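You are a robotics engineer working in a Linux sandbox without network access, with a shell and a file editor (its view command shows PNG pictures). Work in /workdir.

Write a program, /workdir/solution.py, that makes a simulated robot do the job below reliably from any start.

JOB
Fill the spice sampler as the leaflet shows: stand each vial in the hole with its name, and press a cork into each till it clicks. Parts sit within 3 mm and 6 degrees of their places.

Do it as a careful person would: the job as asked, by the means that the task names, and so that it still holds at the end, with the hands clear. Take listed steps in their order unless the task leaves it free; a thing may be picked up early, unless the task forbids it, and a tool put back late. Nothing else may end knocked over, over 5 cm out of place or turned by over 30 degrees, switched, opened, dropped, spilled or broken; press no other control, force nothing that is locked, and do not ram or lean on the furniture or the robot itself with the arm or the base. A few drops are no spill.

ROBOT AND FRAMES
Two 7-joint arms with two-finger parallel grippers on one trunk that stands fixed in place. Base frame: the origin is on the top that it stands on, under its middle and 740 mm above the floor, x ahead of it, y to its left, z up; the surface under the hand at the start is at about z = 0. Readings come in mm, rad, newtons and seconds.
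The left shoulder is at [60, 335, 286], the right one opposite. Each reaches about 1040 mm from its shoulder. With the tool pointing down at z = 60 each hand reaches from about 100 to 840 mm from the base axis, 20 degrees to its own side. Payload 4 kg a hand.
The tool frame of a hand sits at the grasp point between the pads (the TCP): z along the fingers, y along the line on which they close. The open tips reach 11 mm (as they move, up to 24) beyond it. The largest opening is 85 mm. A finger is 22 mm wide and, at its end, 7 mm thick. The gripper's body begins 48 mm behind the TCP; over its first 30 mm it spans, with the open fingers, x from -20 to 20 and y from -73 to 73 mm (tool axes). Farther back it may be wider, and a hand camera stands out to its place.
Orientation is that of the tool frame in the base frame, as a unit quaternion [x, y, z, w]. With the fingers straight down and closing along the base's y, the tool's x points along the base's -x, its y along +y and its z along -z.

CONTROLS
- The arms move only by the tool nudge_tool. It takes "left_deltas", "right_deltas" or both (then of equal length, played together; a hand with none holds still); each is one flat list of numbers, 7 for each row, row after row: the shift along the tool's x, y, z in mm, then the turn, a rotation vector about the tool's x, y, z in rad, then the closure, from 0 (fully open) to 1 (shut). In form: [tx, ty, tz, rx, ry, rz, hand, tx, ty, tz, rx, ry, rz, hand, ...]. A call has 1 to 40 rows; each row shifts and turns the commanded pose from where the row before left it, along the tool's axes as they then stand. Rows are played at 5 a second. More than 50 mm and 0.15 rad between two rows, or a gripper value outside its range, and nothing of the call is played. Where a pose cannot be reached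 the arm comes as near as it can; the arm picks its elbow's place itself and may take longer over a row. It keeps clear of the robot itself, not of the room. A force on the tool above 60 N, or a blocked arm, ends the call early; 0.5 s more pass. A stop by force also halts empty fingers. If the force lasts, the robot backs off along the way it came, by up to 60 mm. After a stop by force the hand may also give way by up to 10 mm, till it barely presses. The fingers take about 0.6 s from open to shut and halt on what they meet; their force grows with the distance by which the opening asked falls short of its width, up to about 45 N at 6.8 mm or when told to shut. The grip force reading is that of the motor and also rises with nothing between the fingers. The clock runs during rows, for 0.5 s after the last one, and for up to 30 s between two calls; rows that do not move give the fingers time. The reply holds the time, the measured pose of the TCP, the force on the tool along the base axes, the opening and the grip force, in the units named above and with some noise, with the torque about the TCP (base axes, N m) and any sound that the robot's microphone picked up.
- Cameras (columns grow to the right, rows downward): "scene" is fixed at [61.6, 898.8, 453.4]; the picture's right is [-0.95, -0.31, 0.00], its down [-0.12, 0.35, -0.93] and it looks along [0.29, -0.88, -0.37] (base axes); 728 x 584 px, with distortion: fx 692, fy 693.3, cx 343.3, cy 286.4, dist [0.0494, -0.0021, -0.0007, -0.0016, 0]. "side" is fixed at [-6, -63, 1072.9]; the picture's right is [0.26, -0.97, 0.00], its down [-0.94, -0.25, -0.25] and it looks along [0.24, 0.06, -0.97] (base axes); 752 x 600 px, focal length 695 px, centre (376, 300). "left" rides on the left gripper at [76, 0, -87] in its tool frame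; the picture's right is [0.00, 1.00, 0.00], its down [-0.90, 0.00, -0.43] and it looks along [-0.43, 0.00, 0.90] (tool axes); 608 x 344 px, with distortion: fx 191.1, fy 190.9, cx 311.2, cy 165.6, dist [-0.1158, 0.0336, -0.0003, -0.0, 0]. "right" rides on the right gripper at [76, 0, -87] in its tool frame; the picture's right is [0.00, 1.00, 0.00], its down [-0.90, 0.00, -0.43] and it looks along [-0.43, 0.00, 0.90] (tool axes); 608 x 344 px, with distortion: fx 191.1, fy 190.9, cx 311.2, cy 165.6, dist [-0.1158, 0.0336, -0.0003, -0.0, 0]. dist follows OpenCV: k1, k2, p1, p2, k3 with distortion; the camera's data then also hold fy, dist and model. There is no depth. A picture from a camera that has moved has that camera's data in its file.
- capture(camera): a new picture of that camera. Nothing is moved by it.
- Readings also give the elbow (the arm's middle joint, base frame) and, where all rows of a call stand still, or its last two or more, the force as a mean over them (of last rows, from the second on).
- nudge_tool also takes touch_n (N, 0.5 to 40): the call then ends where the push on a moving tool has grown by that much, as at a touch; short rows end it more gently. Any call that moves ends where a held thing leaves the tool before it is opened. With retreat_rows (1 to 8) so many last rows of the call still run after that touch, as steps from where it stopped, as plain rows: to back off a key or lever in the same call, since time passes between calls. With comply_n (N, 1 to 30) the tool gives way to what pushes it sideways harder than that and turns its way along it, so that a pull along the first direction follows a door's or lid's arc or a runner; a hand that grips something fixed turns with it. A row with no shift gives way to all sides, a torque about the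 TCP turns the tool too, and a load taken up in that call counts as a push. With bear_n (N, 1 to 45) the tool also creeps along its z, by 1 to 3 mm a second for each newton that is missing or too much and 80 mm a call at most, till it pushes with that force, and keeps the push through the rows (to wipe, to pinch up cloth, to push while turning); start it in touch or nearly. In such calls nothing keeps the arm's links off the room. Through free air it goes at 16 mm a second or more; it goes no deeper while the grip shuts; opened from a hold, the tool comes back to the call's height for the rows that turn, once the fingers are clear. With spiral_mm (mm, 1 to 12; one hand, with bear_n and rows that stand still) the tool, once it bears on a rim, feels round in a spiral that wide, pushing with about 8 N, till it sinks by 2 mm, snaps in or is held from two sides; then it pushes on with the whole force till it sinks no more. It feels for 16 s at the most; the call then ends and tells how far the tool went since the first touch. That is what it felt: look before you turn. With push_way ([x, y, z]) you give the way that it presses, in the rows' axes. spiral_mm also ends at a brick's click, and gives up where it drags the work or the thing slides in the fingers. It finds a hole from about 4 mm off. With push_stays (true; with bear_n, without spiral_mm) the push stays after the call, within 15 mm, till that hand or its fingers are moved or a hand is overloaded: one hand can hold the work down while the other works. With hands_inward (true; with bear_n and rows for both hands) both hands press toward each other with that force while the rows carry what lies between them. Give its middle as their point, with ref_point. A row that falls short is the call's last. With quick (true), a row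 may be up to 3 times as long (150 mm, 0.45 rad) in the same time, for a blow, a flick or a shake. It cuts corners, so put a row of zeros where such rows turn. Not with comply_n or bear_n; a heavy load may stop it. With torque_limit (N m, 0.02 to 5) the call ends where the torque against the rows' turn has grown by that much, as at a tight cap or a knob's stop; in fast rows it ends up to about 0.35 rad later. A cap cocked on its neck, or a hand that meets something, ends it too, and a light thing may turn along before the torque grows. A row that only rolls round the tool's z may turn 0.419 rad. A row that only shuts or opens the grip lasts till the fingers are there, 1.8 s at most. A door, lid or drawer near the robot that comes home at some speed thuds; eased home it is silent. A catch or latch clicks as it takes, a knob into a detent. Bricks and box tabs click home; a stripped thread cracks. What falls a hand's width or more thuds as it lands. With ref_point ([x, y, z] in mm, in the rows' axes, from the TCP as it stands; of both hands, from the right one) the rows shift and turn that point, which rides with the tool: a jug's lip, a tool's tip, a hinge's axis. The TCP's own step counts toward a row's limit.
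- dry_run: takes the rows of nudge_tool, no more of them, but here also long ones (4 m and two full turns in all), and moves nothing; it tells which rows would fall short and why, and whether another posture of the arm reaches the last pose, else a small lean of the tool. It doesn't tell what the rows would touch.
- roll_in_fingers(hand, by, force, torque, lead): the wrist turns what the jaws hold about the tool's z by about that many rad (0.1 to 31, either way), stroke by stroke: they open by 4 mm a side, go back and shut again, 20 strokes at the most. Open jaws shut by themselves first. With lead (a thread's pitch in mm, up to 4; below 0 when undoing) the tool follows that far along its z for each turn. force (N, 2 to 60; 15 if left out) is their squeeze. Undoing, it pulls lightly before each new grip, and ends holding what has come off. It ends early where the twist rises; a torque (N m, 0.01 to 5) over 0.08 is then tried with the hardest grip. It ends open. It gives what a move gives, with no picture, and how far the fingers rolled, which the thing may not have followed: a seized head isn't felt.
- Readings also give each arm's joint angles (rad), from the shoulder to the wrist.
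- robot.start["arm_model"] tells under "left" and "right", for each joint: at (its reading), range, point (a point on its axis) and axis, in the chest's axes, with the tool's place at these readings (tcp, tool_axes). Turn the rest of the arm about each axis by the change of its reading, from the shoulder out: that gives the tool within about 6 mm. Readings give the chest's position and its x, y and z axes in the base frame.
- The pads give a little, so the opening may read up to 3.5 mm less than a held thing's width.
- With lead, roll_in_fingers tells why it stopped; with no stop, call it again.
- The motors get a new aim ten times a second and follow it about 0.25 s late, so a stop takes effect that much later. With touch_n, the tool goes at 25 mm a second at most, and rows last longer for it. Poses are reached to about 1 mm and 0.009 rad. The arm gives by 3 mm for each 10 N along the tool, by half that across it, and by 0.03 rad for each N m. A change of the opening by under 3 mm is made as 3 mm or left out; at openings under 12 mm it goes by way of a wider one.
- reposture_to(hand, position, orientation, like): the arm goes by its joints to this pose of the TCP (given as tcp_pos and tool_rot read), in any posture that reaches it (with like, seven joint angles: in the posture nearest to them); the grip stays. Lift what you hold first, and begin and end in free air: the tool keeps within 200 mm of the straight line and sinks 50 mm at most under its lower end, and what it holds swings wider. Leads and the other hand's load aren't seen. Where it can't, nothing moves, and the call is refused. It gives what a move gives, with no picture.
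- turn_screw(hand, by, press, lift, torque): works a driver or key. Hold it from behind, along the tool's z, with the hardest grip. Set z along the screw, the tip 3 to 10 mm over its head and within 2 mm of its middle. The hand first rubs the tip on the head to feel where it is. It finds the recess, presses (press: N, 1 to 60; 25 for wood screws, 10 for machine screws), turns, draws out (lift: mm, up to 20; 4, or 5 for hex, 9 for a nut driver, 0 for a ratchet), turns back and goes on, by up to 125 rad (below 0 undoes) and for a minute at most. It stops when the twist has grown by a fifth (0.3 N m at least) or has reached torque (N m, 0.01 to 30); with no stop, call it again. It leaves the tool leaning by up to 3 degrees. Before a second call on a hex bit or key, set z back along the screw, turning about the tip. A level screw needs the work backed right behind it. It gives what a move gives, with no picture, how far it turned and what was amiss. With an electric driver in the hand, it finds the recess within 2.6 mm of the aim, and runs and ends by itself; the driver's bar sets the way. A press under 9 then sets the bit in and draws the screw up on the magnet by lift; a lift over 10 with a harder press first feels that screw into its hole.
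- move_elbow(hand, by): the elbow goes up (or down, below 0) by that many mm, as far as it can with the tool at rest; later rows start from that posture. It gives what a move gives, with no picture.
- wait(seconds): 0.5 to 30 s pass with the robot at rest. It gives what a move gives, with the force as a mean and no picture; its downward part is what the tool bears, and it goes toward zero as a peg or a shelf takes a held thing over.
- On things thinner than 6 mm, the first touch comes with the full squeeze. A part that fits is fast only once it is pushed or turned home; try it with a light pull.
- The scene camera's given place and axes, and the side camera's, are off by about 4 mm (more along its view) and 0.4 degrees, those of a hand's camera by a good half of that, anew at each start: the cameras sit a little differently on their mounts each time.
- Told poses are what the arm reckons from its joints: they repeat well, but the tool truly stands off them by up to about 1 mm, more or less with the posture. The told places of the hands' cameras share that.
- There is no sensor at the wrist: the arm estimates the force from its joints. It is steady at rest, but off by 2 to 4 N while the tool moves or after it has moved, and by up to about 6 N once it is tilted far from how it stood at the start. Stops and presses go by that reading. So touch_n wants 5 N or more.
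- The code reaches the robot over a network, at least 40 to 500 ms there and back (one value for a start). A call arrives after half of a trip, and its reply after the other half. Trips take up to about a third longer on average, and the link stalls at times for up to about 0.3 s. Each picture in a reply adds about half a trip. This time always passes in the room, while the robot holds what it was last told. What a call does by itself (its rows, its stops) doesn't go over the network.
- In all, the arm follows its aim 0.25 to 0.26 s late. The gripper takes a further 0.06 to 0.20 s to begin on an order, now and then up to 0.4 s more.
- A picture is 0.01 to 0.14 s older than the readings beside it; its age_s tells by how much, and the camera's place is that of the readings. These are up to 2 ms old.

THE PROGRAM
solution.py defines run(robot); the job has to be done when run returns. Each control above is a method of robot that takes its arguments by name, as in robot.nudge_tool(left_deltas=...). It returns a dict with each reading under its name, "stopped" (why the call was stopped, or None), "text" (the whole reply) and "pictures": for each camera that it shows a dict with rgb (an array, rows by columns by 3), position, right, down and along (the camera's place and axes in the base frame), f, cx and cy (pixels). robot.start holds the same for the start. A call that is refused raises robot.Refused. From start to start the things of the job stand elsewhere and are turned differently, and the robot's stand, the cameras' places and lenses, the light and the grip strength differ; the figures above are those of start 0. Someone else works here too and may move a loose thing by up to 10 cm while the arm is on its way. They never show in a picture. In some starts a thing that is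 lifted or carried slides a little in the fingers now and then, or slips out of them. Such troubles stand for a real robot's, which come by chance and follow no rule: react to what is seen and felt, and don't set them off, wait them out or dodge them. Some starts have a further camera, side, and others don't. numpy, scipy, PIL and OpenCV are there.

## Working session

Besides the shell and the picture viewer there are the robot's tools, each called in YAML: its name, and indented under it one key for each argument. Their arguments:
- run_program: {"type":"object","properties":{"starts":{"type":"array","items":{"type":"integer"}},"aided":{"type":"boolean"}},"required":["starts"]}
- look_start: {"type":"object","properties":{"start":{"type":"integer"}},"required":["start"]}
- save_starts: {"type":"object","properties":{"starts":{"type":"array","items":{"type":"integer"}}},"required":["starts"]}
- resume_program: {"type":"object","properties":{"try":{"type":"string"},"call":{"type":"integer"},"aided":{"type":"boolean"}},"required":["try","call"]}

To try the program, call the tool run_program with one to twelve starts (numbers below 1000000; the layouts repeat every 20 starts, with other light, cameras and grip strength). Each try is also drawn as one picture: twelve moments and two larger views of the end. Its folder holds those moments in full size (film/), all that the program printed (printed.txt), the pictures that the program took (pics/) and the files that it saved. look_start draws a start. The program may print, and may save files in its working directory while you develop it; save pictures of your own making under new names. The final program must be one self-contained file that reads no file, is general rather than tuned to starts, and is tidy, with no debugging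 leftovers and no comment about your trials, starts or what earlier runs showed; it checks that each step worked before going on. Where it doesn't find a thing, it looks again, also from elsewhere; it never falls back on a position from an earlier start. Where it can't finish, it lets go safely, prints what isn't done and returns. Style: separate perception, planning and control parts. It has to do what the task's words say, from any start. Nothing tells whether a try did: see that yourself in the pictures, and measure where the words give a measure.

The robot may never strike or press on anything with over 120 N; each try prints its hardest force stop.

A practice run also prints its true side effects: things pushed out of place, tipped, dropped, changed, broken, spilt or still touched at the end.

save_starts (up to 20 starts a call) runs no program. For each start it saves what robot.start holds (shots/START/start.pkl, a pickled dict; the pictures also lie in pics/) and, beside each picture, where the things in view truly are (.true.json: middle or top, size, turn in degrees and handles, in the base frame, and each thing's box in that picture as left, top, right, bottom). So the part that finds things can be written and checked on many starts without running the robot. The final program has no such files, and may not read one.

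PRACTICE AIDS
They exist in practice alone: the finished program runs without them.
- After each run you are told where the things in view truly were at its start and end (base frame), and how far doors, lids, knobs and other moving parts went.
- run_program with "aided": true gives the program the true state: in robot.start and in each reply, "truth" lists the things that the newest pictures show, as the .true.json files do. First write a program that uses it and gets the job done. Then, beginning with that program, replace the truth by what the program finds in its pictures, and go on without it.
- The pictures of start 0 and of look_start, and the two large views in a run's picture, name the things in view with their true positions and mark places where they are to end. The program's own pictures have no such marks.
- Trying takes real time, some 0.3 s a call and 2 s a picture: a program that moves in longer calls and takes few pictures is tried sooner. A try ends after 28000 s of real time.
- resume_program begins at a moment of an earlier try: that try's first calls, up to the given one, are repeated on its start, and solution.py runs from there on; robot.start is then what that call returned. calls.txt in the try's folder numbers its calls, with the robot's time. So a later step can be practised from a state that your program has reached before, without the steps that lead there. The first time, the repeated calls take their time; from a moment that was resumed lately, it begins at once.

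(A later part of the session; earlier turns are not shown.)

```bash
cd /workdir && cat src/40_plan.py
```

```text
# ======================================================================================
# Planning
# ======================================================================================

LEAST_GAP, EASY_GAP = 2.5, 14.0       # between the hand and anything else
TRAVEL_FLOOR = 124.0                  # nothing that travels hangs lower than this
FINGER_PLAY = 12.0                    # the fingers open this much wider than a part
GRIP_INSET = 11.0                     # from the finger tips to the point that they grip
GRIP_HEIGHT = {True: 19.0, False: 69.0}
WRIST_RANGE = (262.0, 705.0)          # from the shoulder
YAWS = np.radians(np.arange(0, 360, 15))
PITCHES = np.radians((0, 15, -15, 30, -30, 45, -45, 60))
LEVEL_AXES = [heading(yaw) for yaw in YAWS[::3]]
STEEPEST_RELEASE = np.radians(50)


def box_surface(low, high, step, margin=0.0):
    ticks = [between([a - margin], [b + margin], step).ravel() for a, b in zip(low, high)]
    outer = np.ones([len(t) for t in ticks], bool)
    outer[1:-1, 1:-1, 1:-1] = False
    return np.stack(np.meshgrid(*ticks, indexing="ij"), axis=-1)[outer]


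@lru_cache(maxsize=None)
def hand_points(opening):
    """Points all over the hand, in the tool frame; what lies far from the tips has a margin."""
    fingers = [box_surface(low, high, 8 if high[2] > 0 else 13) for low, high in finger_boxes(opening)]
    fittings = [box_surface(low, high, 16, margin=3) for low, high in HAND_FITTINGS]
    body = [(HAND_RADIUS + 3) * heading(a) + z * UP for a in YAWS[::2] for z in np.arange(-100, -300, -25)]
    return np.vstack(fingers + fittings + [body])


def dense(way, step, turn_step):
    """The poses along a way, in steps no longer than these; a pose given twice makes a pause."""
    poses = []
    for start, end in zip(way, way[1:]):
        length = max(np.linalg.norm((end - start)[:3]) / step, np.linalg.norm((end - start)[3:]) / turn_step)
        poses += list(np.linspace(start, end, max(1, int(np.ceil(length))) + 1)[1:])
    return poses


class Obstacles:
    """What a hand has to keep clear of: upright posts, convex solids and balls."""

    def __init__(self, scene, without=None, balls=()):
        room = scene.room
        posts = [(*shoulder[:2], COLUMN_RADIUS + 6, shoulder[2] + 60) for shoulder in SHOULDERS.values()]
        posts.append((0.0, 0.0, MAST_FOOT_RADIUS + 2, MAST_FOOT_TOP))
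        for part in scene.loose + scene.placed:
            if part is not without:
                for x, y, z in between(part.foot, part.point(part.length), 12 if part.lying else 100):
                    posts.append((x, y, part.radius, z + part.radius * part.lying))
        self.solids = [ConvexHull(corners).equations - [0, 0, 0, margin] for corners, margin in scene.bulky()]
        self.solids += [np.array([[0, 1, 0, -room.right_wall - 25]]), np.array([[-1, 0, 0, room.back_wall - 20]])]
        self.posts = np.array(posts)
        self.balls = np.array([(*centre, MAST_POLE_RADIUS + 8) for centre in between(*MAST_POLE, 25)] + list(balls))

    def distances(self, points, reach=EASY_GAP):
        """How far each point is from the nearest obstacle, up to that reach."""
        low, high = points.min(axis=0) - reach, points.max(axis=0) + reach
        distance = np.full(len(points), reach)
        for x, y, radius, top in self.posts:
            if low[2] < top and low[0] - radius < x < high[0] + radius and low[1] - radius < y < high[1] + radius:
                beside = np.hypot(points[:, 0] - x, points[:, 1] - y) - radius
                distance = np.minimum(distance, np.maximum(beside, points[:, 2] - top))
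        centres, radii = self.balls[:, :3], self.balls[:, 3:]
        for ball in self.balls[np.all((centres > low - radii) & (centres < high + radii), axis=1)]:
            distance = np.minimum(distance, np.linalg.norm(points - ball[:3], axis=1) - ball[3])
        for planes in self.solids:
            if np.all(planes[:, :3] @ (low + high) - np.abs(planes[:, :3]) @ (high - low) < -2 * planes[:, 3]):
                distance = np.minimum(distance, (planes[:, :3] @ points.T + planes[:, 3:]).max(axis=0))
        return distance

    def gap(self, pose, body):
        """The least distance of a body (points in the tool frame) at that pose of the hand."""
        points = pose[:3] + body @ tool_axes(pose).T
        return -1.0 if points[:, 2].min() < -1 else self.distances(points).min()


class Kinematics:
    """One arm's joints, and how they follow the tool: each step by the least motion."""

    def __init__(self, model, chest):
        self.at, self.limits = np.array(model["at"]), np.array(model["range"]) + [0.06, -0.06]
        self.pivots, self.shafts = np.array(model["point"]) + chest, np.array(model["axis"])
        self.tcp, self.axes = np.array(model["tcp"]) + chest, np.array(model["tool_axes"]).T

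    def chain(self, joints):
        """The TCP, the tool's axes, and each joint's pivot and shaft."""
        rotation, shift, pivots, shafts = np.eye(3), np.zeros(3), [], []
        for pivot, shaft, angle in zip(self.pivots, self.shafts, joints - self.at):
            pivots.append(rotation @ pivot + shift)
            shafts.append(rotation @ shaft)
            rotation = rotation @ turn(shaft, angle)
            shift = pivots[-1] - rotation @ pivot
        return rotation @ self.tcp + shift, rotation @ self.axes, np.array(pivots), np.array(shafts)

    def step(self, joints, pose):
        """The joints at a pose near by."""
        for _ in range(2):
            tcp, axes, pivots, shafts = self.chain(joints)
            jacobian = np.vstack([np.cross(shafts, tcp - pivots).T / 1000, shafts.T])
            error = np.append((pose[:3] - tcp) / 1000, rotvec(tool_axes(pose) @ axes.T))
            joints = joints + jacobian.T @ np.linalg.solve(jacobian @ jacobian.T + 1e-5 * np.eye(6), error)
        return joints

    def allows(self, joints):
        return np.all((joints > self.limits[:, 0]) & (joints < self.limits[:, 1]))

    def links(self, joints):
        """Points along the upper arm and the forearm, from above the shoulder to the wrist."""
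        shoulder, elbow, wrist = self.chain(joints)[2][[1, 3, 5]]
        return np.vstack([between((shoulder + elbow) / 2, elbow, 45), between(elbow, wrist, 45)])

    def balls(self, joints):
        """This arm as an obstacle to the other one."""
        tcp, axes, pivots, _ = self.chain(joints)
        line = np.vstack([between(pivots[1], pivots[3], 45), self.links(joints), between(pivots[5], tcp, 45)])
        hand = [(*(tcp + axes @ (0, 0, -60)), 95.0), (*(tcp + axes @ (60, 0, -115)), 80.0)]
        return [(*point, LINK_RADIUS + 20) for point in line] + hand


def stance(hand, pose):
    """The wrist as seen from the shoulder, its bearing, and how far the last joint is wound (0 to 2 pi)."""
    wrist = pose[:3] - WRIST_BEHIND_TCP * tool_axes(pose)[:, 2] - SHOULDERS[hand]
    bearing = np.arctan2(wrist[1], wrist[0])
    return wrist, bearing, (SIDE[hand] * (pose[3] - bearing)) % (2 * np.pi)


def wind_up(hand, pose):
    """The pose with its yaw wound to where the last joint has it; None if that arm cannot take it."""
    wrist, bearing, wound = stance(hand, pose)
    if not WRIST_RANGE[0] < np.linalg.norm(wrist) < WRIST_RANGE[1] or abs(wound - np.pi) > 2.75 or abs(bearing) > 2:
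        return None
    return np.array([*pose[:3], bearing + SIDE[hand] * wound, pose[4]])


def look_pose(point, yaw, z, slant=0.14):
    """The pose from which the hand's camera sees that point at that slant (run by drop)."""
    ahead = CAMERA_IN_TOOL[0] - slant * (z - CAMERA_IN_TOOL[2] - point[2])
    return np.array([*(point + ahead * heading(yaw))[:2], z, yaw, 0.0])


def lean(axis, yaw):
    """How far an axis leans from upright toward that heading."""
    return np.arctan2(axis @ heading(yaw), axis[2])


def yaws_along(part):
    """The yaws at which the fingers close square to the part's axis."""
    return np.arctan2(part.axis[1], part.axis[0]) + np.array([0, np.pi]) if part.lying else YAWS


def grip_pose(part, yaw, pitch):
    """Where the hand stands to grip a vial near its mouth, or a cork by its head."""
    pose = np.array([0.0, 0.0, 0.0, yaw, pitch])
    point = part.point(GRIP_HEIGHT[part.is_cork])
    pose[:3] = point - (tip_reach(2 * part.radius) - GRIP_INSET) * tool_axes(pose)[:, 2]
    lowest = point[2] - GRIP_INSET * np.cos(pitch) - PAD_HALF_WIDTH * abs(np.sin(pitch))
    return at_height(pose, pose[2] + max(0.0, 2.5 - lowest))


def regrip_pose(part, planned):
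    """The planned grip, fitted to where the part now lies."""
    yaw = planned[3]
    if part.lying:
        yaw += wrap(2 * (yaws_along(part)[0] - yaw)) / 2
    return grip_pose(part, yaw, planned[4])


def squared_up(held):
    """A part (in the tool frame) as the pads turn and centre it when they close."""
    point, axis = held.point(GRIP_HEIGHT[held.is_cork]) * (1, 0, 1), unit(held.axis * (1, 0, 1))
    return replace(held, foot=point - GRIP_HEIGHT[held.is_cork] * axis, axis=axis)


def release_pose(held, target, yaw):
    """Where the hand stands when the held part (in the tool frame) is at the target."""
    pose = np.array([0.0, 0.0, 0.0, yaw, wrap(lean(target.axis, yaw) - np.arctan2(-held.axis[0], -held.axis[2]))])
    pose[:3] = target.foot - tool_axes(pose) @ held.foot
    return pose


def opening_for(part):
    return 2 * part.radius + FINGER_PLAY


@dataclass
class Transfer:
    """One way to move a part: the hand, where it grips, and where it lets go at the target."""
    hand: str
    grip: np.ndarray
    release: np.ndarray
    target: Part
    cost: float


class Planner:
    """Chooses grasps and ways in the scene as it is known at the moment."""

    def __init__(self, start, scene):
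        self.scene = scene
        self.kinematics = {hand: Kinematics(start["arm_model"][hand], start["chest position"]) for hand in HANDS}

    @staticmethod
    def rated(hand, poses, body, obstacles):
        """The poses that this hand can take, the best first, each with its cost."""
        found = []
        for pose in poses:
            pose = wind_up(hand, pose)
            if pose is not None and wind_up(hand, at_height(pose, pose[2] + 110)) is not None:
                gap = obstacles.gap(pose, body)
                if gap >= LEAST_GAP:
                    wrist, _, wound = stance(hand, pose)
                    strain = 0.1 * (wound - np.pi) ** 2 + max(0.0, np.hypot(*wrist[:2]) - 450) / 150
                    found.append((12 / gap + 3 * abs(pose[4]) + strain, pose))
        return sorted(found, key=lambda entry: entry[0])

    def releases(self, hand, held, target, obstacles):
        poses = [release_pose(held, target, yaw) for yaw in yaws_along(target)]
        poses = [pose for pose in poses if abs(pose[4]) < STEEPEST_RELEASE]
        return self.rated(hand, poses, hand_points(opening_for(held)), obstacles)

    def transfers(self, part, targets, without=None):
        """The ways to bring a part to one of the targets in a single grasp, the best first."""
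        obstacles = Obstacles(self.scene, without or part)
        found = []
        for hand, pitch in itertools.product(HANDS, PITCHES):
            poses = [grip_pose(part, yaw, pitch) for yaw in yaws_along(part)]
            grips = self.rated(hand, poses, hand_points(opening_for(part)), obstacles)[:8]
            for target in targets:
                releases = None
                for grip_cost, grip in grips:
                    if releases is None or part.lying:
                        releases = self.releases(hand, part.seen_from(grip[:3], tool_axes(grip)), target, obstacles)
                    found += [Transfer(hand, grip, pose, target, grip_cost + cost + 0.25 * abs(pose[3] - grip[3]))
                              for cost, pose in releases[:6]]
        return sorted(found, key=lambda transfer: transfer.cost)

    def free_spots(self, part):
        """A few places on the table with room round them, the nearest first."""
        grid = level_grid((190, 521), (-400, 521), 15.0, 30.0).reshape(-1, 3)
        room = Obstacles(self.scene, part).distances(grid, reach=95.0)
        reach = np.min([np.linalg.norm(grid[:, :2] - shoulder[:2], axis=1) for shoulder in SHOULDERS.values()], axis=0)
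        cost = np.linalg.norm(grid - part.middle, axis=1) - 6 * room + 3 * np.maximum(0, 290 - reach)
        spots = []
        for index in np.argsort(cost):
            if room[index] > 45 and all(np.linalg.norm(grid[index] - spot) > 80 for spot in spots):
                spots.append(grid[index])
        return spots[:6]

    def resting(self, part, axes):
        """The part as it could be laid on the free spots, with its axis along one of these."""
        return [part.placed_at(spot, axis).on_table() for spot in self.free_spots(part) for axis in axes]

    def by_way_of(self, part, stops, goals):
        """Transfers to those stops on the table from which the part can be brought on:
        from an upright stop to a goal, from a lying one onto its foot."""
        for stop in stops:
            transfers = self.transfers(part, [stop])
            onward = goals if stop.upright else [replace(stop, foot=stop.middle, axis=UP).on_table()]
            if transfers and self.transfers(stop, onward, without=part):
                yield part, transfers

    def all_choices(self, parts, goals):
        """Parts, each with a list of transfers, from the most direct way on: to a goal, onto the
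        foot at a free spot, onto the side at one, and last a neighbour out of the way."""
        middle = np.mean([goal.foot for goal in goals], axis=0)
        parts = sorted(parts, key=lambda part: (not part.upright, np.linalg.norm(part.foot - middle)))
        for part, goal in itertools.product(parts, goals):
            if part.upright:
                yield part, self.transfers(part, [goal])
        for part in parts:
            yield from self.by_way_of(part, self.resting(part, [UP]), goals)
        for part in parts:
            if not part.upright:
                yield from self.by_way_of(part, self.resting(part, LEVEL_AXES), goals)
        for part in parts:
            others = {other: np.linalg.norm(other.middle - part.middle) for other in self.scene.loose if other is not part}
            for other in sorted(others, key=others.get):
                if others[other] < 110:
                    yield other, self.transfers(other, self.resting(other, LEVEL_AXES if other.lying else [other.axis]))

    @staticmethod
    def varied(transfers):
        """The best transfers, without those that are much like a better one."""
        chosen = []
        for transfer in transfers:
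            angles = np.append(transfer.grip[3:] * (1, 3), transfer.release[3])
            if len(chosen) < 20 and all(np.abs(angles - other).max() > 0.4 for other in chosen):
                chosen.append(angles)
                yield transfer

    def both_ways(self, transfer, part, joints, start, other_joints):
        """The way to the part and the way on with it; None if either is barred."""
        body = hand_points(opening_for(part))
        there = self.route(transfer.hand, joints, start, transfer.grip, body, other_joints)
        if there is None:
            return None
        body = np.vstack([body, part.seen_from(transfer.grip[:3], tool_axes(transfer.grip)).surface()])
        onward = self.route(transfer.hand, there[1], transfer.grip, transfer.release, body, other_joints, part)
        return onward and (there[0], onward[0])

    def posture(self, hand, pose):
        """The joints that put an upright hand at that pose with the elbow on top."""
        _, bearing, wound = stance(hand, pose)
        joints = np.array([-SIDE[hand] * bearing, 0.1, 0.0, 1.6, 0.0, 1.44, np.pi - wound])
        for _ in range(4):
            joints = self.kinematics[hand].step(joints, pose)
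        return joints

    def is_cramped(self, hand, joints):
        """Whether the elbow has swung far aside, or the shoulder is wound up."""
        shoulder, elbow, wrist = self.kinematics[hand].chain(joints)[2][[1, 3, 5]]
        aside = (elbow - shoulder) @ unit(np.cross(UP, wrist - shoulder))
        return abs(aside) > 150 or max(abs(joints[0]), abs(joints[2])) > 2.3

    def route(self, hand, joints, start, goal, body, other_joints, without=None):
        """A way from start to goal: straight up, across at a safe height, and straight down.

        Returns its corners and the joints at its end, or None."""
        other = self.kinematics[HANDS[hand == "left"]]
        obstacles = Obstacles(self.scene, without, other.balls(other_joints))
        hang = max(-(body @ tool_axes(pose)[2]).min() for pose in np.linspace(start, goal, 7))
        stops = [np.array([x, y, 0.0, *(start + goal)[3:] / 2]) for x in (220, 330) for y in range(-300, 451, 150)]
        stops.sort(key=lambda stop: np.linalg.norm((stop - start)[:2]) + np.linalg.norm((stop - goal)[:2]))
        for via, extra in [([], 0), ([], 70)] + [([stop], 0) for stop in stops[:5]]:
            across = [at_height(pose, max(pose[2], TRAVEL_FLOOR + hang + extra)) for pose in [start] + via + [goal]]
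            if all(obstacles.gap(pose, body) >= LEAST_GAP for pose in dense(across, 30, 0.2)):
                end = self.follow(hand, joints, [start] + across + [goal], obstacles)
                if end is not None:
                    return [start] + across + [goal], end
        return None

    def follow(self, hand, joints, way, obstacles):
        """The joints at the end of a way; None if they come to a limit or the arm's links hit something."""
        kinematics = self.kinematics[hand]
        for pose in dense(way, 40, 0.2):
            joints = kinematics.step(joints, pose)
            if not kinematics.allows(joints):
                return None
            if obstacles.distances(kinematics.links(joints), LINK_RADIUS).min() < LINK_RADIUS:
                return None
        return joints
```

```bash
cd /workdir && cat src/50_control.py src/60_job.py
```

```text
# ======================================================================================
# Control
# ======================================================================================

MOST_ROWS = 40
TOUCH_N = 8.0


class Arm:
    """One arm: it plays ways as rows, and keeps what it was last told and what it last read."""

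    def __init__(self, robot, hand):
        self.robot, self.hand = robot, hand
        self.closure = 0.0
        self.held = None                  # the part in the fingers, in the tool frame
        self.correction = np.zeros(6)     # of its camera
        self.clicks = 0
        self.pose = np.zeros(5)
        self._read(robot.start)
        self._take_as_told()
        camera = View(robot.start["pictures"][hand])
        self.mount = (camera.told_position - self.position) @ self.axes, camera.told_axes @ self.axes

    def _read(self, reply):
        self.position = np.array(reply[self.hand + "_tcp_pos"], float)
        self.axes = Rotation.from_quat(reply[self.hand + "_tool_rot"]).as_matrix()
        self.width = reply[self.hand + "_width"]
        self.joints = np.array(reply[self.hand + "_joint angles"], float)
        self.stopped = reply["stopped"]
        heard = " ".join(line for line in reply["text"].splitlines() if "heard" in line)
        self.clicks += "snap" in heard or "click" in heard

    def _take_as_told(self):
        """Go on from where the hand is, since it is not where the rows led."""
        self.told = self.position, self.axes
        yaw = np.arctan2(-self.axes[0, 1], self.axes[1, 1])
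        pitch = np.arctan2(self.axes[2, 0], -self.axes[2, 2])
        self.pose = np.array([*self.position, self.pose[3] + wrap(yaw - self.pose[3]), pitch])

    def _rows(self, poses):
        position, axes = self.told
        rows = []
        for pose in poses:
            rows += [*(axes.T @ (pose[:3] - position)), *rotvec(axes.T @ tool_axes(pose)), self.closure]
            position, axes = pose[:3], tool_axes(pose)
        return {self.hand + "_deltas": [float(value) for value in rows]}

    def _play(self, poses, **options):
        """Play one call; tell whether the hand got to its last pose."""
        self._read(self.robot.nudge_tool(**self._rows(poses), **options))
        self.pose, self.told = poses[-1], (poses[-1][:3], tool_axes(poses[-1]))
        miss = max(np.linalg.norm(self.position - self.told[0]), 150 * np.linalg.norm(self.axes - self.told[1]))
        if self.stopped or miss > 3:
            self._take_as_told()
        if self.held and self.width < 2 * self.held.radius - 10:
            self.held = None
            raise Trouble("the part slipped out of the fingers")
        return not self.stopped and miss < 20

    def can_go(self, way):
        """Ask the robot whether all of a way is in reach."""
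        return "fall short" not in self.robot.dry_run(**self._rows(dense(way, 200, 0.7)[:MOST_ROWS]))["text"]

    def go(self, way):
        """Move through free air, with a pause at each corner so that none is cut."""
        corners = [pose for before, pose in zip([self.pose] + way, way) if np.abs(pose - before).max() > 0.01]
        poses = dense([self.pose] + [pose for pose in corners for _ in range(2)], 30 if self.held else 42, 0.13)
        for first in range(0, len(poses), MOST_ROWS):
            if not self._play(poses[first:first + MOST_ROWS]):
                raise Trouble(f"the {self.hand} hand did not get through")

    def feel_to(self, pose, step):
        """Move slowly to a pose, in rows of that many mm; tell whether a touch ended it."""
        poses = dense([self.pose, pose], step, 0.03)
        return not all(self._play(poses[first:first + MOST_ROWS], touch_n=TOUCH_N)
                       for first in range(0, len(poses), MOST_ROWS))

    def press(self, force, **options):
        """Bear straight down with that force."""
        self._play([self.pose] * 5, bear_n=force, push_way=(-self.told[1][2]).tolist(), **options)
        self._take_as_told()

    def shift(self, dz):
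        """Aim that much higher; under load the hand itself follows only in part."""
        self._play(dense([self.pose] + [at_height(self.pose, self.pose[2] + dz)] * 3, 15, 0.1))

    def open_to(self, opening):
        self.held = None
        self.closure = 1 - opening / WIDEST_OPENING
        if abs(self.width - opening) > 3:
            self._play([self.pose])

    def shut(self):
        self.closure = 1.0
        self._play([self.pose])

    def reset_posture(self, pose, joints):
        """Go by the joints to a pose, in the posture nearest to the given one."""
        self._read(self.robot.reposture_to(
            hand=self.hand, position=pose[:3].tolist(), like=joints.tolist(),
            orientation=Rotation.from_matrix(tool_axes(pose)).as_quat().tolist()))
        self.pose = pose
        self._take_as_told()

    def look(self):
        """Take a picture, and take the tool's pose from it, so that the two agree."""
        view = View(self.robot.capture(camera=self.hand)["pictures"][self.hand], self.correction, self.width)
        self.axes = view.told_axes.T @ self.mount[1]
        self.position = view.told_position - self.axes @ self.mount[0]
        return view

    @property
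    def load(self):
        """The held part, in the base frame."""
        return self.held.moved(self.position, self.axes)



# ======================================================================================
# The job
# ======================================================================================

SURVEY_HEIGHT, CLOSE_HEIGHT, PARK_HEIGHT = 220.0, 150.0, 340.0
SURVEY_ROWS = (310.0, 220.0, 390.0)
PRESS_FORCES = (30.0, 45.0)
MOST_TRIES = 12


class Job:
    def __init__(self, robot):
        self.robot = robot
        self.arms = {hand: Arm(robot, hand) for hand in HANDS}
        self.scene = Scene()
        self.planner = Planner(robot.start, self.scene)
        self.clicked = set()

    # ---- Getting about ---------------------------------------------------------------

    def other(self, arm):
        return self.arms[HANDS[arm.hand == "left"]]

    def way_to(self, arm, goal):
        """The corners of a free way to that pose, the last one straight under the one before; or None."""
        goal = wind_up(arm.hand, goal)
        body = hand_points(round(arm.width))
        if arm.held:
            body = np.vstack([body, arm.held.surface()])
        found = goal is not None and self.planner.route(
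            arm.hand, arm.joints, arm.pose, goal, body, self.other(arm).joints)
        return found[0][1:] if found and arm.can_go(found[0]) else None

    def travel(self, arm, goal):
        """Go to a pose in free air; tell whether there was a way."""
        way = self.way_to(arm, goal)
        if way:
            arm.go(way)
        return bool(way)

    def rise(self, arm):
        """Go straight up till the hand, and what it holds, is above all parts."""
        body = arm.held.surface() if arm.held else hand_points(round(arm.width))
        lowest = arm.position[2] + (body @ arm.axes[2]).min()
        if lowest < TRAVEL_FLOOR - 2:
            arm.go([at_height(arm.pose, arm.pose[2] + TRAVEL_FLOOR - lowest)])

    def park_pose(self, arm):
        y = 480.0 if arm.hand == "left" else max(self.scene.room.right_wall + 115, -480.0)
        return wind_up(arm.hand, np.array([420.0, y, PARK_HEIGHT, SIDE[arm.hand] * np.pi / 2, 0.0]))

    def park(self, arm):
        """Put an arm where it is out of the other one's way."""
        pose = self.park_pose(arm)
        if np.linalg.norm((arm.pose - pose)[:3]) > 20 and not self.travel(arm, pose):
            self.reset_posture(arm)

    def reset_posture(self, arm):
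        """Lift an arm above the leaflet and park it with its elbow on top."""
        arm.go([at_height(arm.pose, max(arm.pose[2], PARK_HEIGHT))])
        pose = self.park_pose(arm)
        arm.reset_posture(pose, self.planner.posture(arm.hand, pose))

    # ---- Looking ---------------------------------------------------------------------

    def views_from(self, arm, poses):
        self.park(self.other(arm))
        return [arm.look() for pose in poses if self.travel(arm, pose)]

    def survey_row(self, hand, x):
        """Poses along the table from which that hand's camera sees its half of it."""
        last = self.scene.room.right_wall + 125
        row = between([40], [last], 150) if hand == "right" else between([-40], [560], 150)
        return [np.array([x, y, SURVEY_HEIGHT, SIDE[hand] * np.pi / 2, 0.0]) for y in row.ravel()]

    def sweep(self, x):
        """Pictures of the whole table, by hand."""
        views = {}
        for hand in reversed(HANDS):
            arm, row = self.arms[hand], self.survey_row(hand, x)
            backward = abs(arm.pose[1] - row[-1][1]) < abs(arm.pose[1] - row[0][1])
            views[hand] = self.views_from(arm, row[::-1] if backward else row)
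        return views

    def get_bearings(self):
        """Find the rack, the room and the parts, and learn how the two cameras sit."""
        scene, views = self.scene, {hand: [] for hand in HANDS}
        for arm in self.arms.values():
            self.reset_posture(arm)
        for x in SURVEY_ROWS:
            for hand, more in self.sweep(x).items():
                views[hand] += more
            scene.rack = find_rack(views["left"] + views["right"])
            if scene.rack:
                break
        else:
            raise Trouble("the rack was not found")
        scene.room = find_room(views["left"] + views["right"], scene.rack)
        racks = []
        for hand, arm in self.arms.items():
            spots = zip(scene.rack.to_base([(-15, -90), (-15, 90), (-15, 0)]), (0.3, 1.0, 1.35))
            poses = [look_pose(spot, SIDE[hand] * np.pi * turns, CLOSE_HEIGHT) for spot, turns in spots]
            if hand == "right":
                poses.append(self.survey_row(hand, SURVEY_ROWS[-1])[-1])
            views[hand] += self.views_from(arm, poses)
            rack, arm.correction, share = calibrate(views[hand], scene.rack, arm.correction)
            if share < 0.2:
                raise Trouble(f"the {hand} camera does not show the rack clearly")
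            views[hand] = [view.corrected(arm.correction) for view in views[hand]]
            racks.append((rack.x, rack.y, rack.yaw))
        views = views["left"] + views["right"]
        scene.rack = Rack(*np.mean(racks, axis=0))
        scene.rack.names = read_labels(views, scene.rack)
        scene.room = find_room(views, scene.rack)
        self.take_stock(views)

    def look_round(self, x):
        views = self.sweep(x)
        self.take_stock(views["left"] + views["right"])

    def take_stock(self, views):
        find_parts(views, self.scene)
        for part in list(self.scene.loose):
            if not part.upright or part.score < SURE_MATCH:
                self.inspect(part)

    def inspect(self, part):
        """Look at a part from several sides to see how it lies; forget it if it is not there."""
        views = []
        for arm in sorted(self.arms.values(), key=lambda arm: np.linalg.norm(SHOULDERS[arm.hand] - part.middle)):
            for yaw in SIDE[arm.hand] * np.array([1.0, 2.4, 3.8, 5.2, 1.7, 3.1, 4.5]):
                pose = look_pose(part.middle, yaw, CLOSE_HEIGHT, slant=0.45)
                if len(views) < 3 and wind_up(arm.hand, pose) is not None:
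                    views += self.views_from(arm, [pose])
        if views:
            seen = refit_part(views, part, self.scene, any_way=True)
            self.scene.loose.remove(part)
            if seen and is_credible(seen):
                self.scene.loose.append(seen)

    def check_place(self, arm, part):
        """Look at a part from where the hand is and put its place right; tell by how much it was off."""
        seen = refit_part([arm.look()], part, self.scene)
        if seen is None:
            raise Trouble(f"the {part.name} is not where it was")
        miss = np.linalg.norm(seen.middle - part.middle) + 30 * np.linalg.norm(seen.axis - part.axis)
        part.foot, part.axis = seen.foot, seen.axis
        return miss

    # ---- Handling a part -------------------------------------------------------------

    def first_possible(self, transfers, part):
        """The first of these transfers that the arms can carry out from where they are, and the way to it."""
        for hand in dict.fromkeys(transfer.hand for transfer in transfers):
            arm = self.arms[hand]
            self.park(self.other(arm))
            arm.open_to(opening_for(part))
            for transfer in self.planner.varied([transfer for transfer in transfers if transfer.hand == hand]):
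                ways = self.planner.both_ways(transfer, part, arm.joints, arm.pose, self.other(arm).joints)
                if ways and arm.can_go(ways[0] + ways[1]):
                    return transfer, ways[0][1:]
        return None

    def pick(self, arm, part, transfer, way):
        """Take the part. Returns False, having not touched it, where it lies otherwise than planned."""
        arm.go(way[:-1])
        if self.check_place(arm, part) > (9 if part.lying else 6):
            return False
        grip = regrip_pose(part, transfer.grip)
        arm.go([at_height(grip, arm.pose[2])])
        if arm.feel_to(grip, 5) and arm.position[2] > grip[2] + 3:
            raise Trouble(f"the fingers met something on their way to the {part.name}")
        if self.check_place(arm, part) > (12 if part.lying else 5):
            self.rise(arm)
            return False
        held = squared_up(part.seen_from(arm.position, arm.axes))
        arm.shut()
        if abs(arm.width - 2 * part.radius) > 3.5:
            raise Trouble(f"the fingers did not get hold of the {part.name}")
        arm.held = held
        self.scene.loose.remove(part)
        self.rise(arm)
        return True

    def carry(self, arm, targets, yaw):
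        """Bring the held part above one of the targets. Returns it and the pose that puts the part there."""
        obstacles = Obstacles(self.scene)
        for target in targets:
            poses = self.planner.releases(arm.hand, arm.held, target, obstacles)
            for _, pose in sorted(poses, key=lambda entry: entry[0] + 5 * abs(entry[1][3] - yaw))[:8]:
                way = self.way_to(arm, pose)
                if way:
                    arm.go(way[:-1])
                    return target, pose
        raise Trouble(f"there is no way to carry the {arm.held.name} there")

    def let_go(self, arm):
        arm.open_to(opening_for(arm.held))
        self.rise(arm)

    def lower_onto_table(self, arm, target, pose):
        if not arm.feel_to(at_height(pose, pose[2] + 14), 5):
            arm.feel_to(at_height(pose, pose[2] - 6), 2)
        self.let_go(arm)
        self.scene.loose.append(target)

    def lower_into_rack(self, arm, hole):
        """Put the held vial into its hole, or the held cork into the vial there."""
        goal = self.scene.goal(arm.held.name, hole)
        floor, depth = goal.foot[2], PLUG_LENGTH if goal.is_cork else RACK_TOP - HOLE_FLOOR
        clicks = arm.clicks
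        for _ in range(3):
            if arm.feel_to(at_height(arm.pose, arm.pose[2] + floor + depth + 12 - arm.load.foot[2]), 5):
                arm.go([at_height(arm.pose, arm.pose[2] + 12)])
            view = arm.look()
            hidden = covered(view, self.scene.loose + self.scene.placed + [arm.load])
            aim = refit_rack(view, self.scene.rack, hidden).hole(hole, floor)
            home = arm.pose + np.append(aim - arm.load.foot, (0, 0))
            if not arm.feel_to(at_height(home, home[2] + depth + 5), 4):
                arm.feel_to(at_height(home, home[2] - 8), 2)
            if arm.load.foot[2] > floor + depth / 2:
                arm.press(12, spiral_mm=4)
            if arm.load.foot[2] < floor + depth / 2:
                self.scene.placed.append(goal)
                if goal.is_cork and arm.clicks > clicks:
                    self.clicked.add(hole)
                return self.let_go(arm)
            arm.shift(30)
        raise Trouble(f"the {goal.name} does not go in")

    def move_one(self, name):
        """Move a part of that name to a hole that lacks it, or else a step nearer to that."""
        for arm in self.arms.values():
            if self.planner.is_cramped(arm.hand, arm.joints):
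                self.reset_posture(arm)
        holes = {self.scene.goal(name, hole): hole for hole in self.scene.empty_holes(name)}
        parts = [part for part in self.scene.loose if part.name == name]
        for part, transfers in self.planner.all_choices(parts, list(holes)):
            found = self.first_possible(transfers, part)
            if found:
                transfer, way = found
                arm = self.arms[transfer.hand]
                if self.pick(arm, part, transfer, way):
                    target, pose = self.carry(arm, [transfer.target], transfer.release[3])
                    if target in holes:
                        self.lower_into_rack(arm, holes[target])
                    else:
                        self.lower_onto_table(arm, target, pose)
                        self.inspect(target)
                return
        for arm in self.arms.values():
            self.reset_posture(arm)
        raise Trouble(f"there is no way to take the {name}" if parts else f"the {name} is not to be seen")

    def press_cork(self, hole):
        """Press the cork that sits in that vial with the shut finger tips, till it clicks."""
        top = self.scene.goal("cork", hole).point(CORK_LENGTH + tip_reach(0))
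        for arm in sorted(self.arms.values(), key=lambda arm: np.linalg.norm(arm.position - top)):
            poses = [np.array([*(top + 16 * UP), yaw, 0.0]) for yaw in np.append(arm.pose[3], YAWS)]
            rated = self.planner.rated(arm.hand, poses, hand_points(0), Obstacles(self.scene))
            if rated:
                self.park(self.other(arm))
            for _, pose in sorted(rated, key=lambda entry: abs(entry[1][3] - arm.pose[3]))[:6]:
                if self.travel(arm, pose):
                    return self.bear_on_cork(arm, hole, top)
        raise Trouble("there is no way to press the cork")

    def bear_on_cork(self, arm, hole, top):
        arm.shut()
        clicks = arm.clicks
        if not arm.feel_to(at_height(arm.pose, top[2] - 6), 2):
            self.scene.placed = [part for part in self.scene.placed if not self.scene.is_at(part, hole) or not part.is_cork]
            raise Trouble("the cork does not sit in the vial")
        for force in PRESS_FORCES:
            if arm.clicks == clicks:
                arm.press(force)
        if arm.clicks == clicks:
            arm.shift(-3)
        arm.shift(45)
        if arm.clicks == clicks:
            raise Trouble("the cork did not click")
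        self.clicked.add(hole)

    def free_hands(self):
        """Set down what a hand still holds, and lift both hands."""
        for arm in self.arms.values():
            if arm.held:
                self.rise(arm)
                stops = self.planner.resting(arm.load, [UP] if arm.load.axis[2] > 0.3 else LEVEL_AXES)
                self.lower_onto_table(arm, *self.carry(arm, stops, arm.pose[3]))
            elif 10 < arm.width < 2 * CORK_RADIUS + 4:
                arm.open_to(arm.width + FINGER_PLAY)
            self.rise(arm)

    # ---- The steps -------------------------------------------------------------------

    def next_step(self):
        """What is to be done next, by the leaflet; None when all is done."""
        for name in itertools.chain(*LEAFLET_STEPS):
            if self.scene.empty_holes(name):
                return lambda: self.move_one(name)
        unpressed = set(range(HOLES)) - set(self.scene.empty_holes("cork")) - self.clicked
        if unpressed:
            return lambda: self.press_cork(min(unpressed))
        if self.scene.empty_holes("cork"):
            return lambda: self.move_one("cork")
        return None

    def do(self):
        """Take the steps; after any trouble, and once more at the end, look at everything anew."""
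        self.get_bearings()
        rows = itertools.cycle(SURVEY_ROWS)
        tries, progress, unsure, just_looked = 0, 0, False, False
        while tries < MOST_TRIES:
            try:
                if unsure:
                    self.free_hands()
                    self.look_round(next(rows))
                unsure, just_looked = False, unsure
                step = self.next_step()
                if step:
                    step()
                elif just_looked:
                    return
                else:
                    unsure = True
            except (Trouble, self.robot.Refused) as trouble:
                print(f"Looking again: {trouble}.")
                unsure = True
            done = len(self.scene.placed) + len(self.clicked)
            tries, progress = (0 if done > progress else tries + 1), max(done, progress)
        raise Trouble("a step failed again and again")

    def left_undone(self):
        """What is not done, in words."""
        named = self.scene.rack and self.scene.rack.names
        vials = [name for name in NAME_TINTS if not named or self.scene.empty_holes(name)]
        return f"vials not in their holes: {', '.join(vials) or 'none'}; corks not clicked: {HOLES - len(self.clicked)}"

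    def stand_clear(self):
        """Let go of what a hand holds, on whatever is under it if there is no better place, and park both arms."""
        try:
            self.free_hands()
        except (Trouble, self.robot.Refused):
            for arm in self.arms.values():
                if arm.held:
                    arm.feel_to(at_height(arm.pose, arm.pose[2] - arm.load.bottom - 6), 3)
                    self.let_go(arm)
        for arm in self.arms.values():
            self.park(arm)


def run(robot):
    job = Job(robot)
    try:
        job.do()
        print("The sampler is filled and corked.")
    except (Trouble, robot.Refused) as trouble:
        print(f"Not finished, since {trouble}. Left to do: {job.left_undone()}.")
    try:
        job.stand_clear()
    except (Trouble, robot.Refused) as trouble:
        print(f"The arms are not parked, since {trouble}.")
```

```bash
cd /workdir && cat dev_log.py data.py t_find.py viz.py lg.sh dev_drop.py; ls runs
```

```text
# ---- dev logging ----
import json, sys, time
np.set_printoptions(precision=1, suppress=True, linewidth=200)
_look, _play0 = Arm.look, Arm._play
_N = [0]
_print = print
def print(*a):
    with open("log.txt", "a") as o: _print(*a, file=o)
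    if str(a[0]).startswith(("Looking", "Not ", "The ")): _print(*a)
def _logged_look(self):
    r = self.robot.capture(camera=self.hand)
    v = View(r["pictures"][self.hand], self.correction, self.width)
    v.truth = r.get("truth")
    self.axes = v.told_axes.T @ self.mount[1]
    self.position = v.told_position - self.axes @ self.mount[0]
    f = sys._getframe(1); tag = f.f_code.co_name
    part = f.f_locals.get("part")
    P = lambda p: p and [p.name, np.asarray(p.foot).tolist(), np.asarray(p.axis).tolist()]
    with open("looks.jsonl", "a") as o:
        o.write(json.dumps(dict(n=_N[0], hand=self.hand, width=self.width, corr=list(self.correction), tag=tag, truth=v.truth,
                                pos=self.position.tolist(), axes=self.axes.tolist(), held=P(self.held), part=P(part),
                                loose=[P(p) for p in _JOB[0].scene.loose], placed=[P(p) for p in _JOB[0].scene.placed],
                                rack=_JOB[0].scene.rack and [_JOB[0].scene.rack.x, _JOB[0].scene.rack.y, _JOB[0].scene.rack.yaw])) + "\n")
    _N[0] += 1
    _LAST[0] = v
    return v
Arm.look = _logged_look
_LAST = [None]
_read0 = Arm._read
def _logged_read(self, reply):
    _read0(self, reply)
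    f = sys._getframe(1); names = []
    while f and len(names) < 4:
        if f.f_code.co_name not in ("_play", "<genexpr>"): names.append(f.f_code.co_name)
        f = f.f_back
    extra = [l for l in reply["text"].split("\n") if l and not l.startswith(("left joints", "right joints", "left_", "right_", "chest", "time_s"))]
    print(f"  t={reply['time_s']:.0f} n{_N[0]} {self.hand[0]} {names[0]}<{names[1]} {self.position} w{self.width} F{reply[self.hand+'_contact_force']}",
          ("load %s" % self.load.foot) if self.held else "", "|".join(e[:90] for e in extra))
Arm._read = _logged_read
_JOB = [None]
_init0 = Job.__init__
def _init(self, robot):
    _JOB[0] = self; _init0(self, robot)
Job.__init__ = _init
_pick0 = Job.pick
def _pick(self, arm, part, transfer, way):
    print("PICK", part.name, part.foot, np.round(part.axis, 2).tolist(), arm.hand, "grip", np.degrees(transfer.grip[3:]), "release", np.degrees(transfer.release[3:]), "to", transfer.target.foot, "q", np.round(arm.joints, 2).tolist())
    return _pick0(self, arm, part, transfer, way)
Job.pick = _pick
_gb0 = Job.get_bearings
def _gb(self):
    _gb0(self)
    print("RACK", self.scene.rack, "\nROOM", self.scene.room, "\nCORR", [a.correction for a in self.arms.values()])
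    print("PARTS", [(p.name, p.foot.round(1).tolist(), round(p.score, 2)) for p in self.scene.loose])
Job.get_bearings = _gb

_rp0 = refit_part
def refit_part(views, part, scene, any_way=False):
    p = _rp0(views, part, scene, any_way)
    print("REFIT", f"n{_N[0]-1}", part.name, len(views), "from", part.middle, np.round(part.axis, 2).tolist(), "to", p and (p.middle, np.round(p.axis, 2).tolist(), round(float(p.score), 2)))
    return p
_fp0 = find_parts
def find_parts(views, scene):
    _fp0(views, scene)
    for k, ps in (("LOOSE", scene.loose), ("PLACED", scene.placed)):
        print(k, [(p.name, p.middle.round().tolist(), round(float(p.axis[2]), 2), round(float(p.score), 2)) for p in ps])
import json,glob,cv2,numpy as np, solution as S
np.set_printoptions(precision=2,suppress=True,linewidth=190)
def pic(f):
    d=json.load(open(f[:-4]+'.json')); d['rgb']=cv2.imread(f)[...,::-1]; return d
def P(p): return p and S.Part(p[0],np.array(p[1]),np.array(p[2]))
class Run:
    def __init__(s,d):
        s.d=d; s.L=[json.loads(l) for l in open(d+'/looks.jsonl')]
        s.F=[f for f in sorted(glob.glob(d+'/pics/*.png'),key=lambda f:int(f.split('/')[-1].split('_')[0])) if not f.split('/')[-1].startswith('000')]
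        s.corr={h:np.array([l['corr'] for l in s.L if l['hand']==h][-1]) for h in S.HANDS}
        r=s.L[-1]['rack']; s.rack=r and S.Rack(*r,tuple(S.NAME_TINTS))
        s.ns=next((i for i,l in enumerate(s.L) if l['tag'] not in('<listcomp>','views_from')),len(s.L))
    def view(s,i,corr=True):
        l=s.L[i]; v=S.View(pic(s.F[i]),s.corr[l['hand']] if corr else np.zeros(6),l['width']); v.truth=l['truth']; v.log=l; return v
    def survey(s,corr=True): return [s.view(i,corr) for i in range(s.ns)]
def things(views):
    out=[]
    for v in views:
        for t in v.truth or []:
            if not any(t['name']==u['name'] and np.linalg.norm(np.subtract(t['centre'],u['centre']))<10 for u in out): out.append(t)
    return out
from viz import *
import sys,glob,time
def kind(p): return 'up' if p.upright else 'ly' if p.lying else 'inv'
def tkind(t): return 'up' if t['tilt']<10 else 'inv' if t['tilt']>170 else 'ly'
def sets(r):
    yield 'survey',r.survey()
    i=r.ns
    while i<len(r.L):
        k=i
        while k<len(r.L) and r.L[k]['tag'] in('views_from','<listcomp>') and abs(r.L[k]['pos'][2]-220)<3: k+=1
        if k-i>=7: yield f'sweep{i}',[r.view(j) for j in range(i,k)]
        i=k+1
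_pg=S.part_guesses
def pg(s,sc):
    global G; G=_pg(s,sc); return G
S.part_guesses=pg
if __name__=='__main__':
  for d in sys.argv[1:]:
    r=Run(d); room=S.find_room(r.survey(),r.rack); c=[t['centre'] for t in things(r.survey()) if t['name'].startswith('lemon')][0]
    print(d[5:],'wall %.0f back %.0f left %.0f'%(room.right_wall-(c[1]-185),room.back_wall-(c[0]+63),room.left_edge-(c[1]-185+1215)),[(np.r_[a[:2]-c[:2],b[:2]-c[:2]]).tolist() for a,b in room.boxes])
    for tag,vs in sets(r):
        sc=S.Scene(room,r.rack); t0=time.time(); S.find_parts(vs,sc); dt=time.time()-t0; C=sc.loose+sc.placed
        T=[t for t in things(vs) if 'vial' in t['name'] and t['foot_top_z'][0]<30]; good=[]; msg=[]
        for t in T:
            n=tpart(t).name; near=[c for c in C if c.name==n and np.linalg.norm((c.middle-t['centre'])[:2])<16]
            if not near: msg.append(f'MISSING {n} {t["centre"]} {tkind(t)}'); continue
            c=near[0]; good.append(c); e=np.linalg.norm((c.middle-t['centre'])[:2])
            if kind(c)!=tkind(t) or e>4 or c.score<.3: msg.append(f'{n} {tkind(t)}->{kind(c)} z{c.foot[2]:.0f} e{e:.0f} s{c.score:.2f}')
        msg+=[f'GHOST {c.name} {c.middle.round()} {c.score:.2f}' for c in C if c not in good]
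        junk=sorted([c for c in G if not any(S.overlap(c,g) for g in good)],key=lambda c:-c.score)[:1]
        print('  ',tag,len(T),'%.0fs'%dt,'junk',[(c.name,kind(c),c.middle.round().tolist(),round(float(c.score),2)) for c in junk],'; '.join(msg),flush=True)
from data import *
def tpart(t):
    return S.Part('cork' if 'cork' in t['name'] else t['name'][:-5],np.array([*t['centre'][:2],t['foot_top_z'][0]],float),S.UP)
def crop(s,parts,R=45,Z=3,gain=None,img=None,txt=''):
    v=s.view; c=np.round(v.project(parts[0].middle)).astype(int); o=c-R
    src=v.rgb if img is None else np.dstack([img]*3)
    im=cv2.warpAffine(src,np.array([[Z,0,-o[0]*Z+(Z-1)/2],[0,Z,-o[1]*Z+(Z-1)/2]],float),(2*R*Z,2*R*Z),flags=cv2.INTER_CUBIC)
    if img is None: im=im*(gain or 150/np.percentile(im.mean(2),85))
    im=np.ascontiguousarray(np.clip(im,0,255).astype(np.uint8))
    for p,col in zip(parts,[(255,0,255),(0,255,255),(255,255,0)]):
        for surf,pts,n,w in s.outlines(p):
            for q,ww,ok in zip(v.project(pts),w,s.sees(pts)):
                if ww>0 and ok:
                    x,y=np.round((q-o)*Z+(Z-1)/2).astype(int); cv2.rectangle(im,(x,y),(x+1,y+1),col,-1)
    cv2.putText(im,txt,(2,12),0,0.45,(255,255,255),1)
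    return im
def sheet(ims,cols,out='v/a.png'):
    ims=list(ims)
    while len(ims)%cols: ims.append(ims[0]*0)
    cv2.imwrite(out,np.vstack([np.hstack(ims[i:i+cols]) for i in range(0,len(ims),cols)])[...,::-1])
grep -E "^(RACK|ROOM|CORR|PICK|HELD|JUNK|Looking|Not fin|The sam|Trace)|heard|press<|reach|blocked|left the|Error" $1/log.txt | sed -E 's/np.float64\(([-0-9]*\.[0-9]{0,2})[0-9e-]*\)/\1/g; s/ q \[.*//' | cut -c1-${2:-170}


def find_parts(views, scene):
    scene.loose = []
    for t in _things(views):
        if "vial" in t["name"]:
            p = _part(t)
            if t["tilt"] > 10:
                p = Part("junk", np.array([*t["centre"][:2], 0.0]), UP); print("JUNK", t)
            scene.loose.append(p)
def run(robot):
    job = Job(robot); job.get_bearings(); rng = np.random.default_rng(int(abs(robot.start["left_tcp_pos"][0] * 10)))
    names = ["cork"] * 6 + list(rng.permutation(list(NAME_TINTS))[:4])
    todo = [p for p in job.scene.loose if p.is_cork][:6] + [p for p in job.scene.loose if p.name in names[6:]]
    for k, part in enumerate(todo):
        try:
            stops = job.planner.resting(part, [UP])[:3]
            found = job.first_possible(job.planner.transfers(part, stops), part)
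            if not found: continue
            transfer, way = found; arm = job.arms[transfer.hand]
            if not job.pick(arm, part, transfer, way): continue
            target, pose = job.carry(arm, [transfer.target], transfer.release[3])
            p = arm.pose.copy(); p[4] = np.radians(rng.choice([0, 25, 40, 55])); p[2] -= rng.uniform(0, 50)
            if arm.can_go([p]): arm.go([p])
            arm.open_to(85); job.rise(arm)
            v = arm.look()
            job.scene.loose.append(Part("junk", target.foot, UP))
        except (Trouble, robot.Refused) as e:
            print("Looking again:", e)
            for arm in job.arms.values(): arm.open_to(85); job.rise(arm)
    for arm in job.arms.values(): arm.open_to(85)
    print("SWEEP", _N[0])
    job.look_round(310)
    print("CLOSE", _N[0])
    for p in job.scene.loose:
        if p.name == "junk":
            arm = job.arms["left" if p.foot[1] > 0 else "right"]
            try: job.views_from(arm, [look_pose(p.foot, y, 125.0) for y in SIDE[arm.hand] * np.array([1.0, 2.6, 4.2])])
            except (Trouble, robot.Refused) as e: print("Looking again:", e)
002_start0
003_start0
004_start0
005_start0
006_start0
007_start0
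007_start8
008_start1
008_start11
008_start14
008_start16
008_start18
008_start2
008_start3
008_start4
008_start5
008_start6
008_start7
008_start9
009_start10
009_start12
009_start13
009_start15
009_start17
009_start19
```

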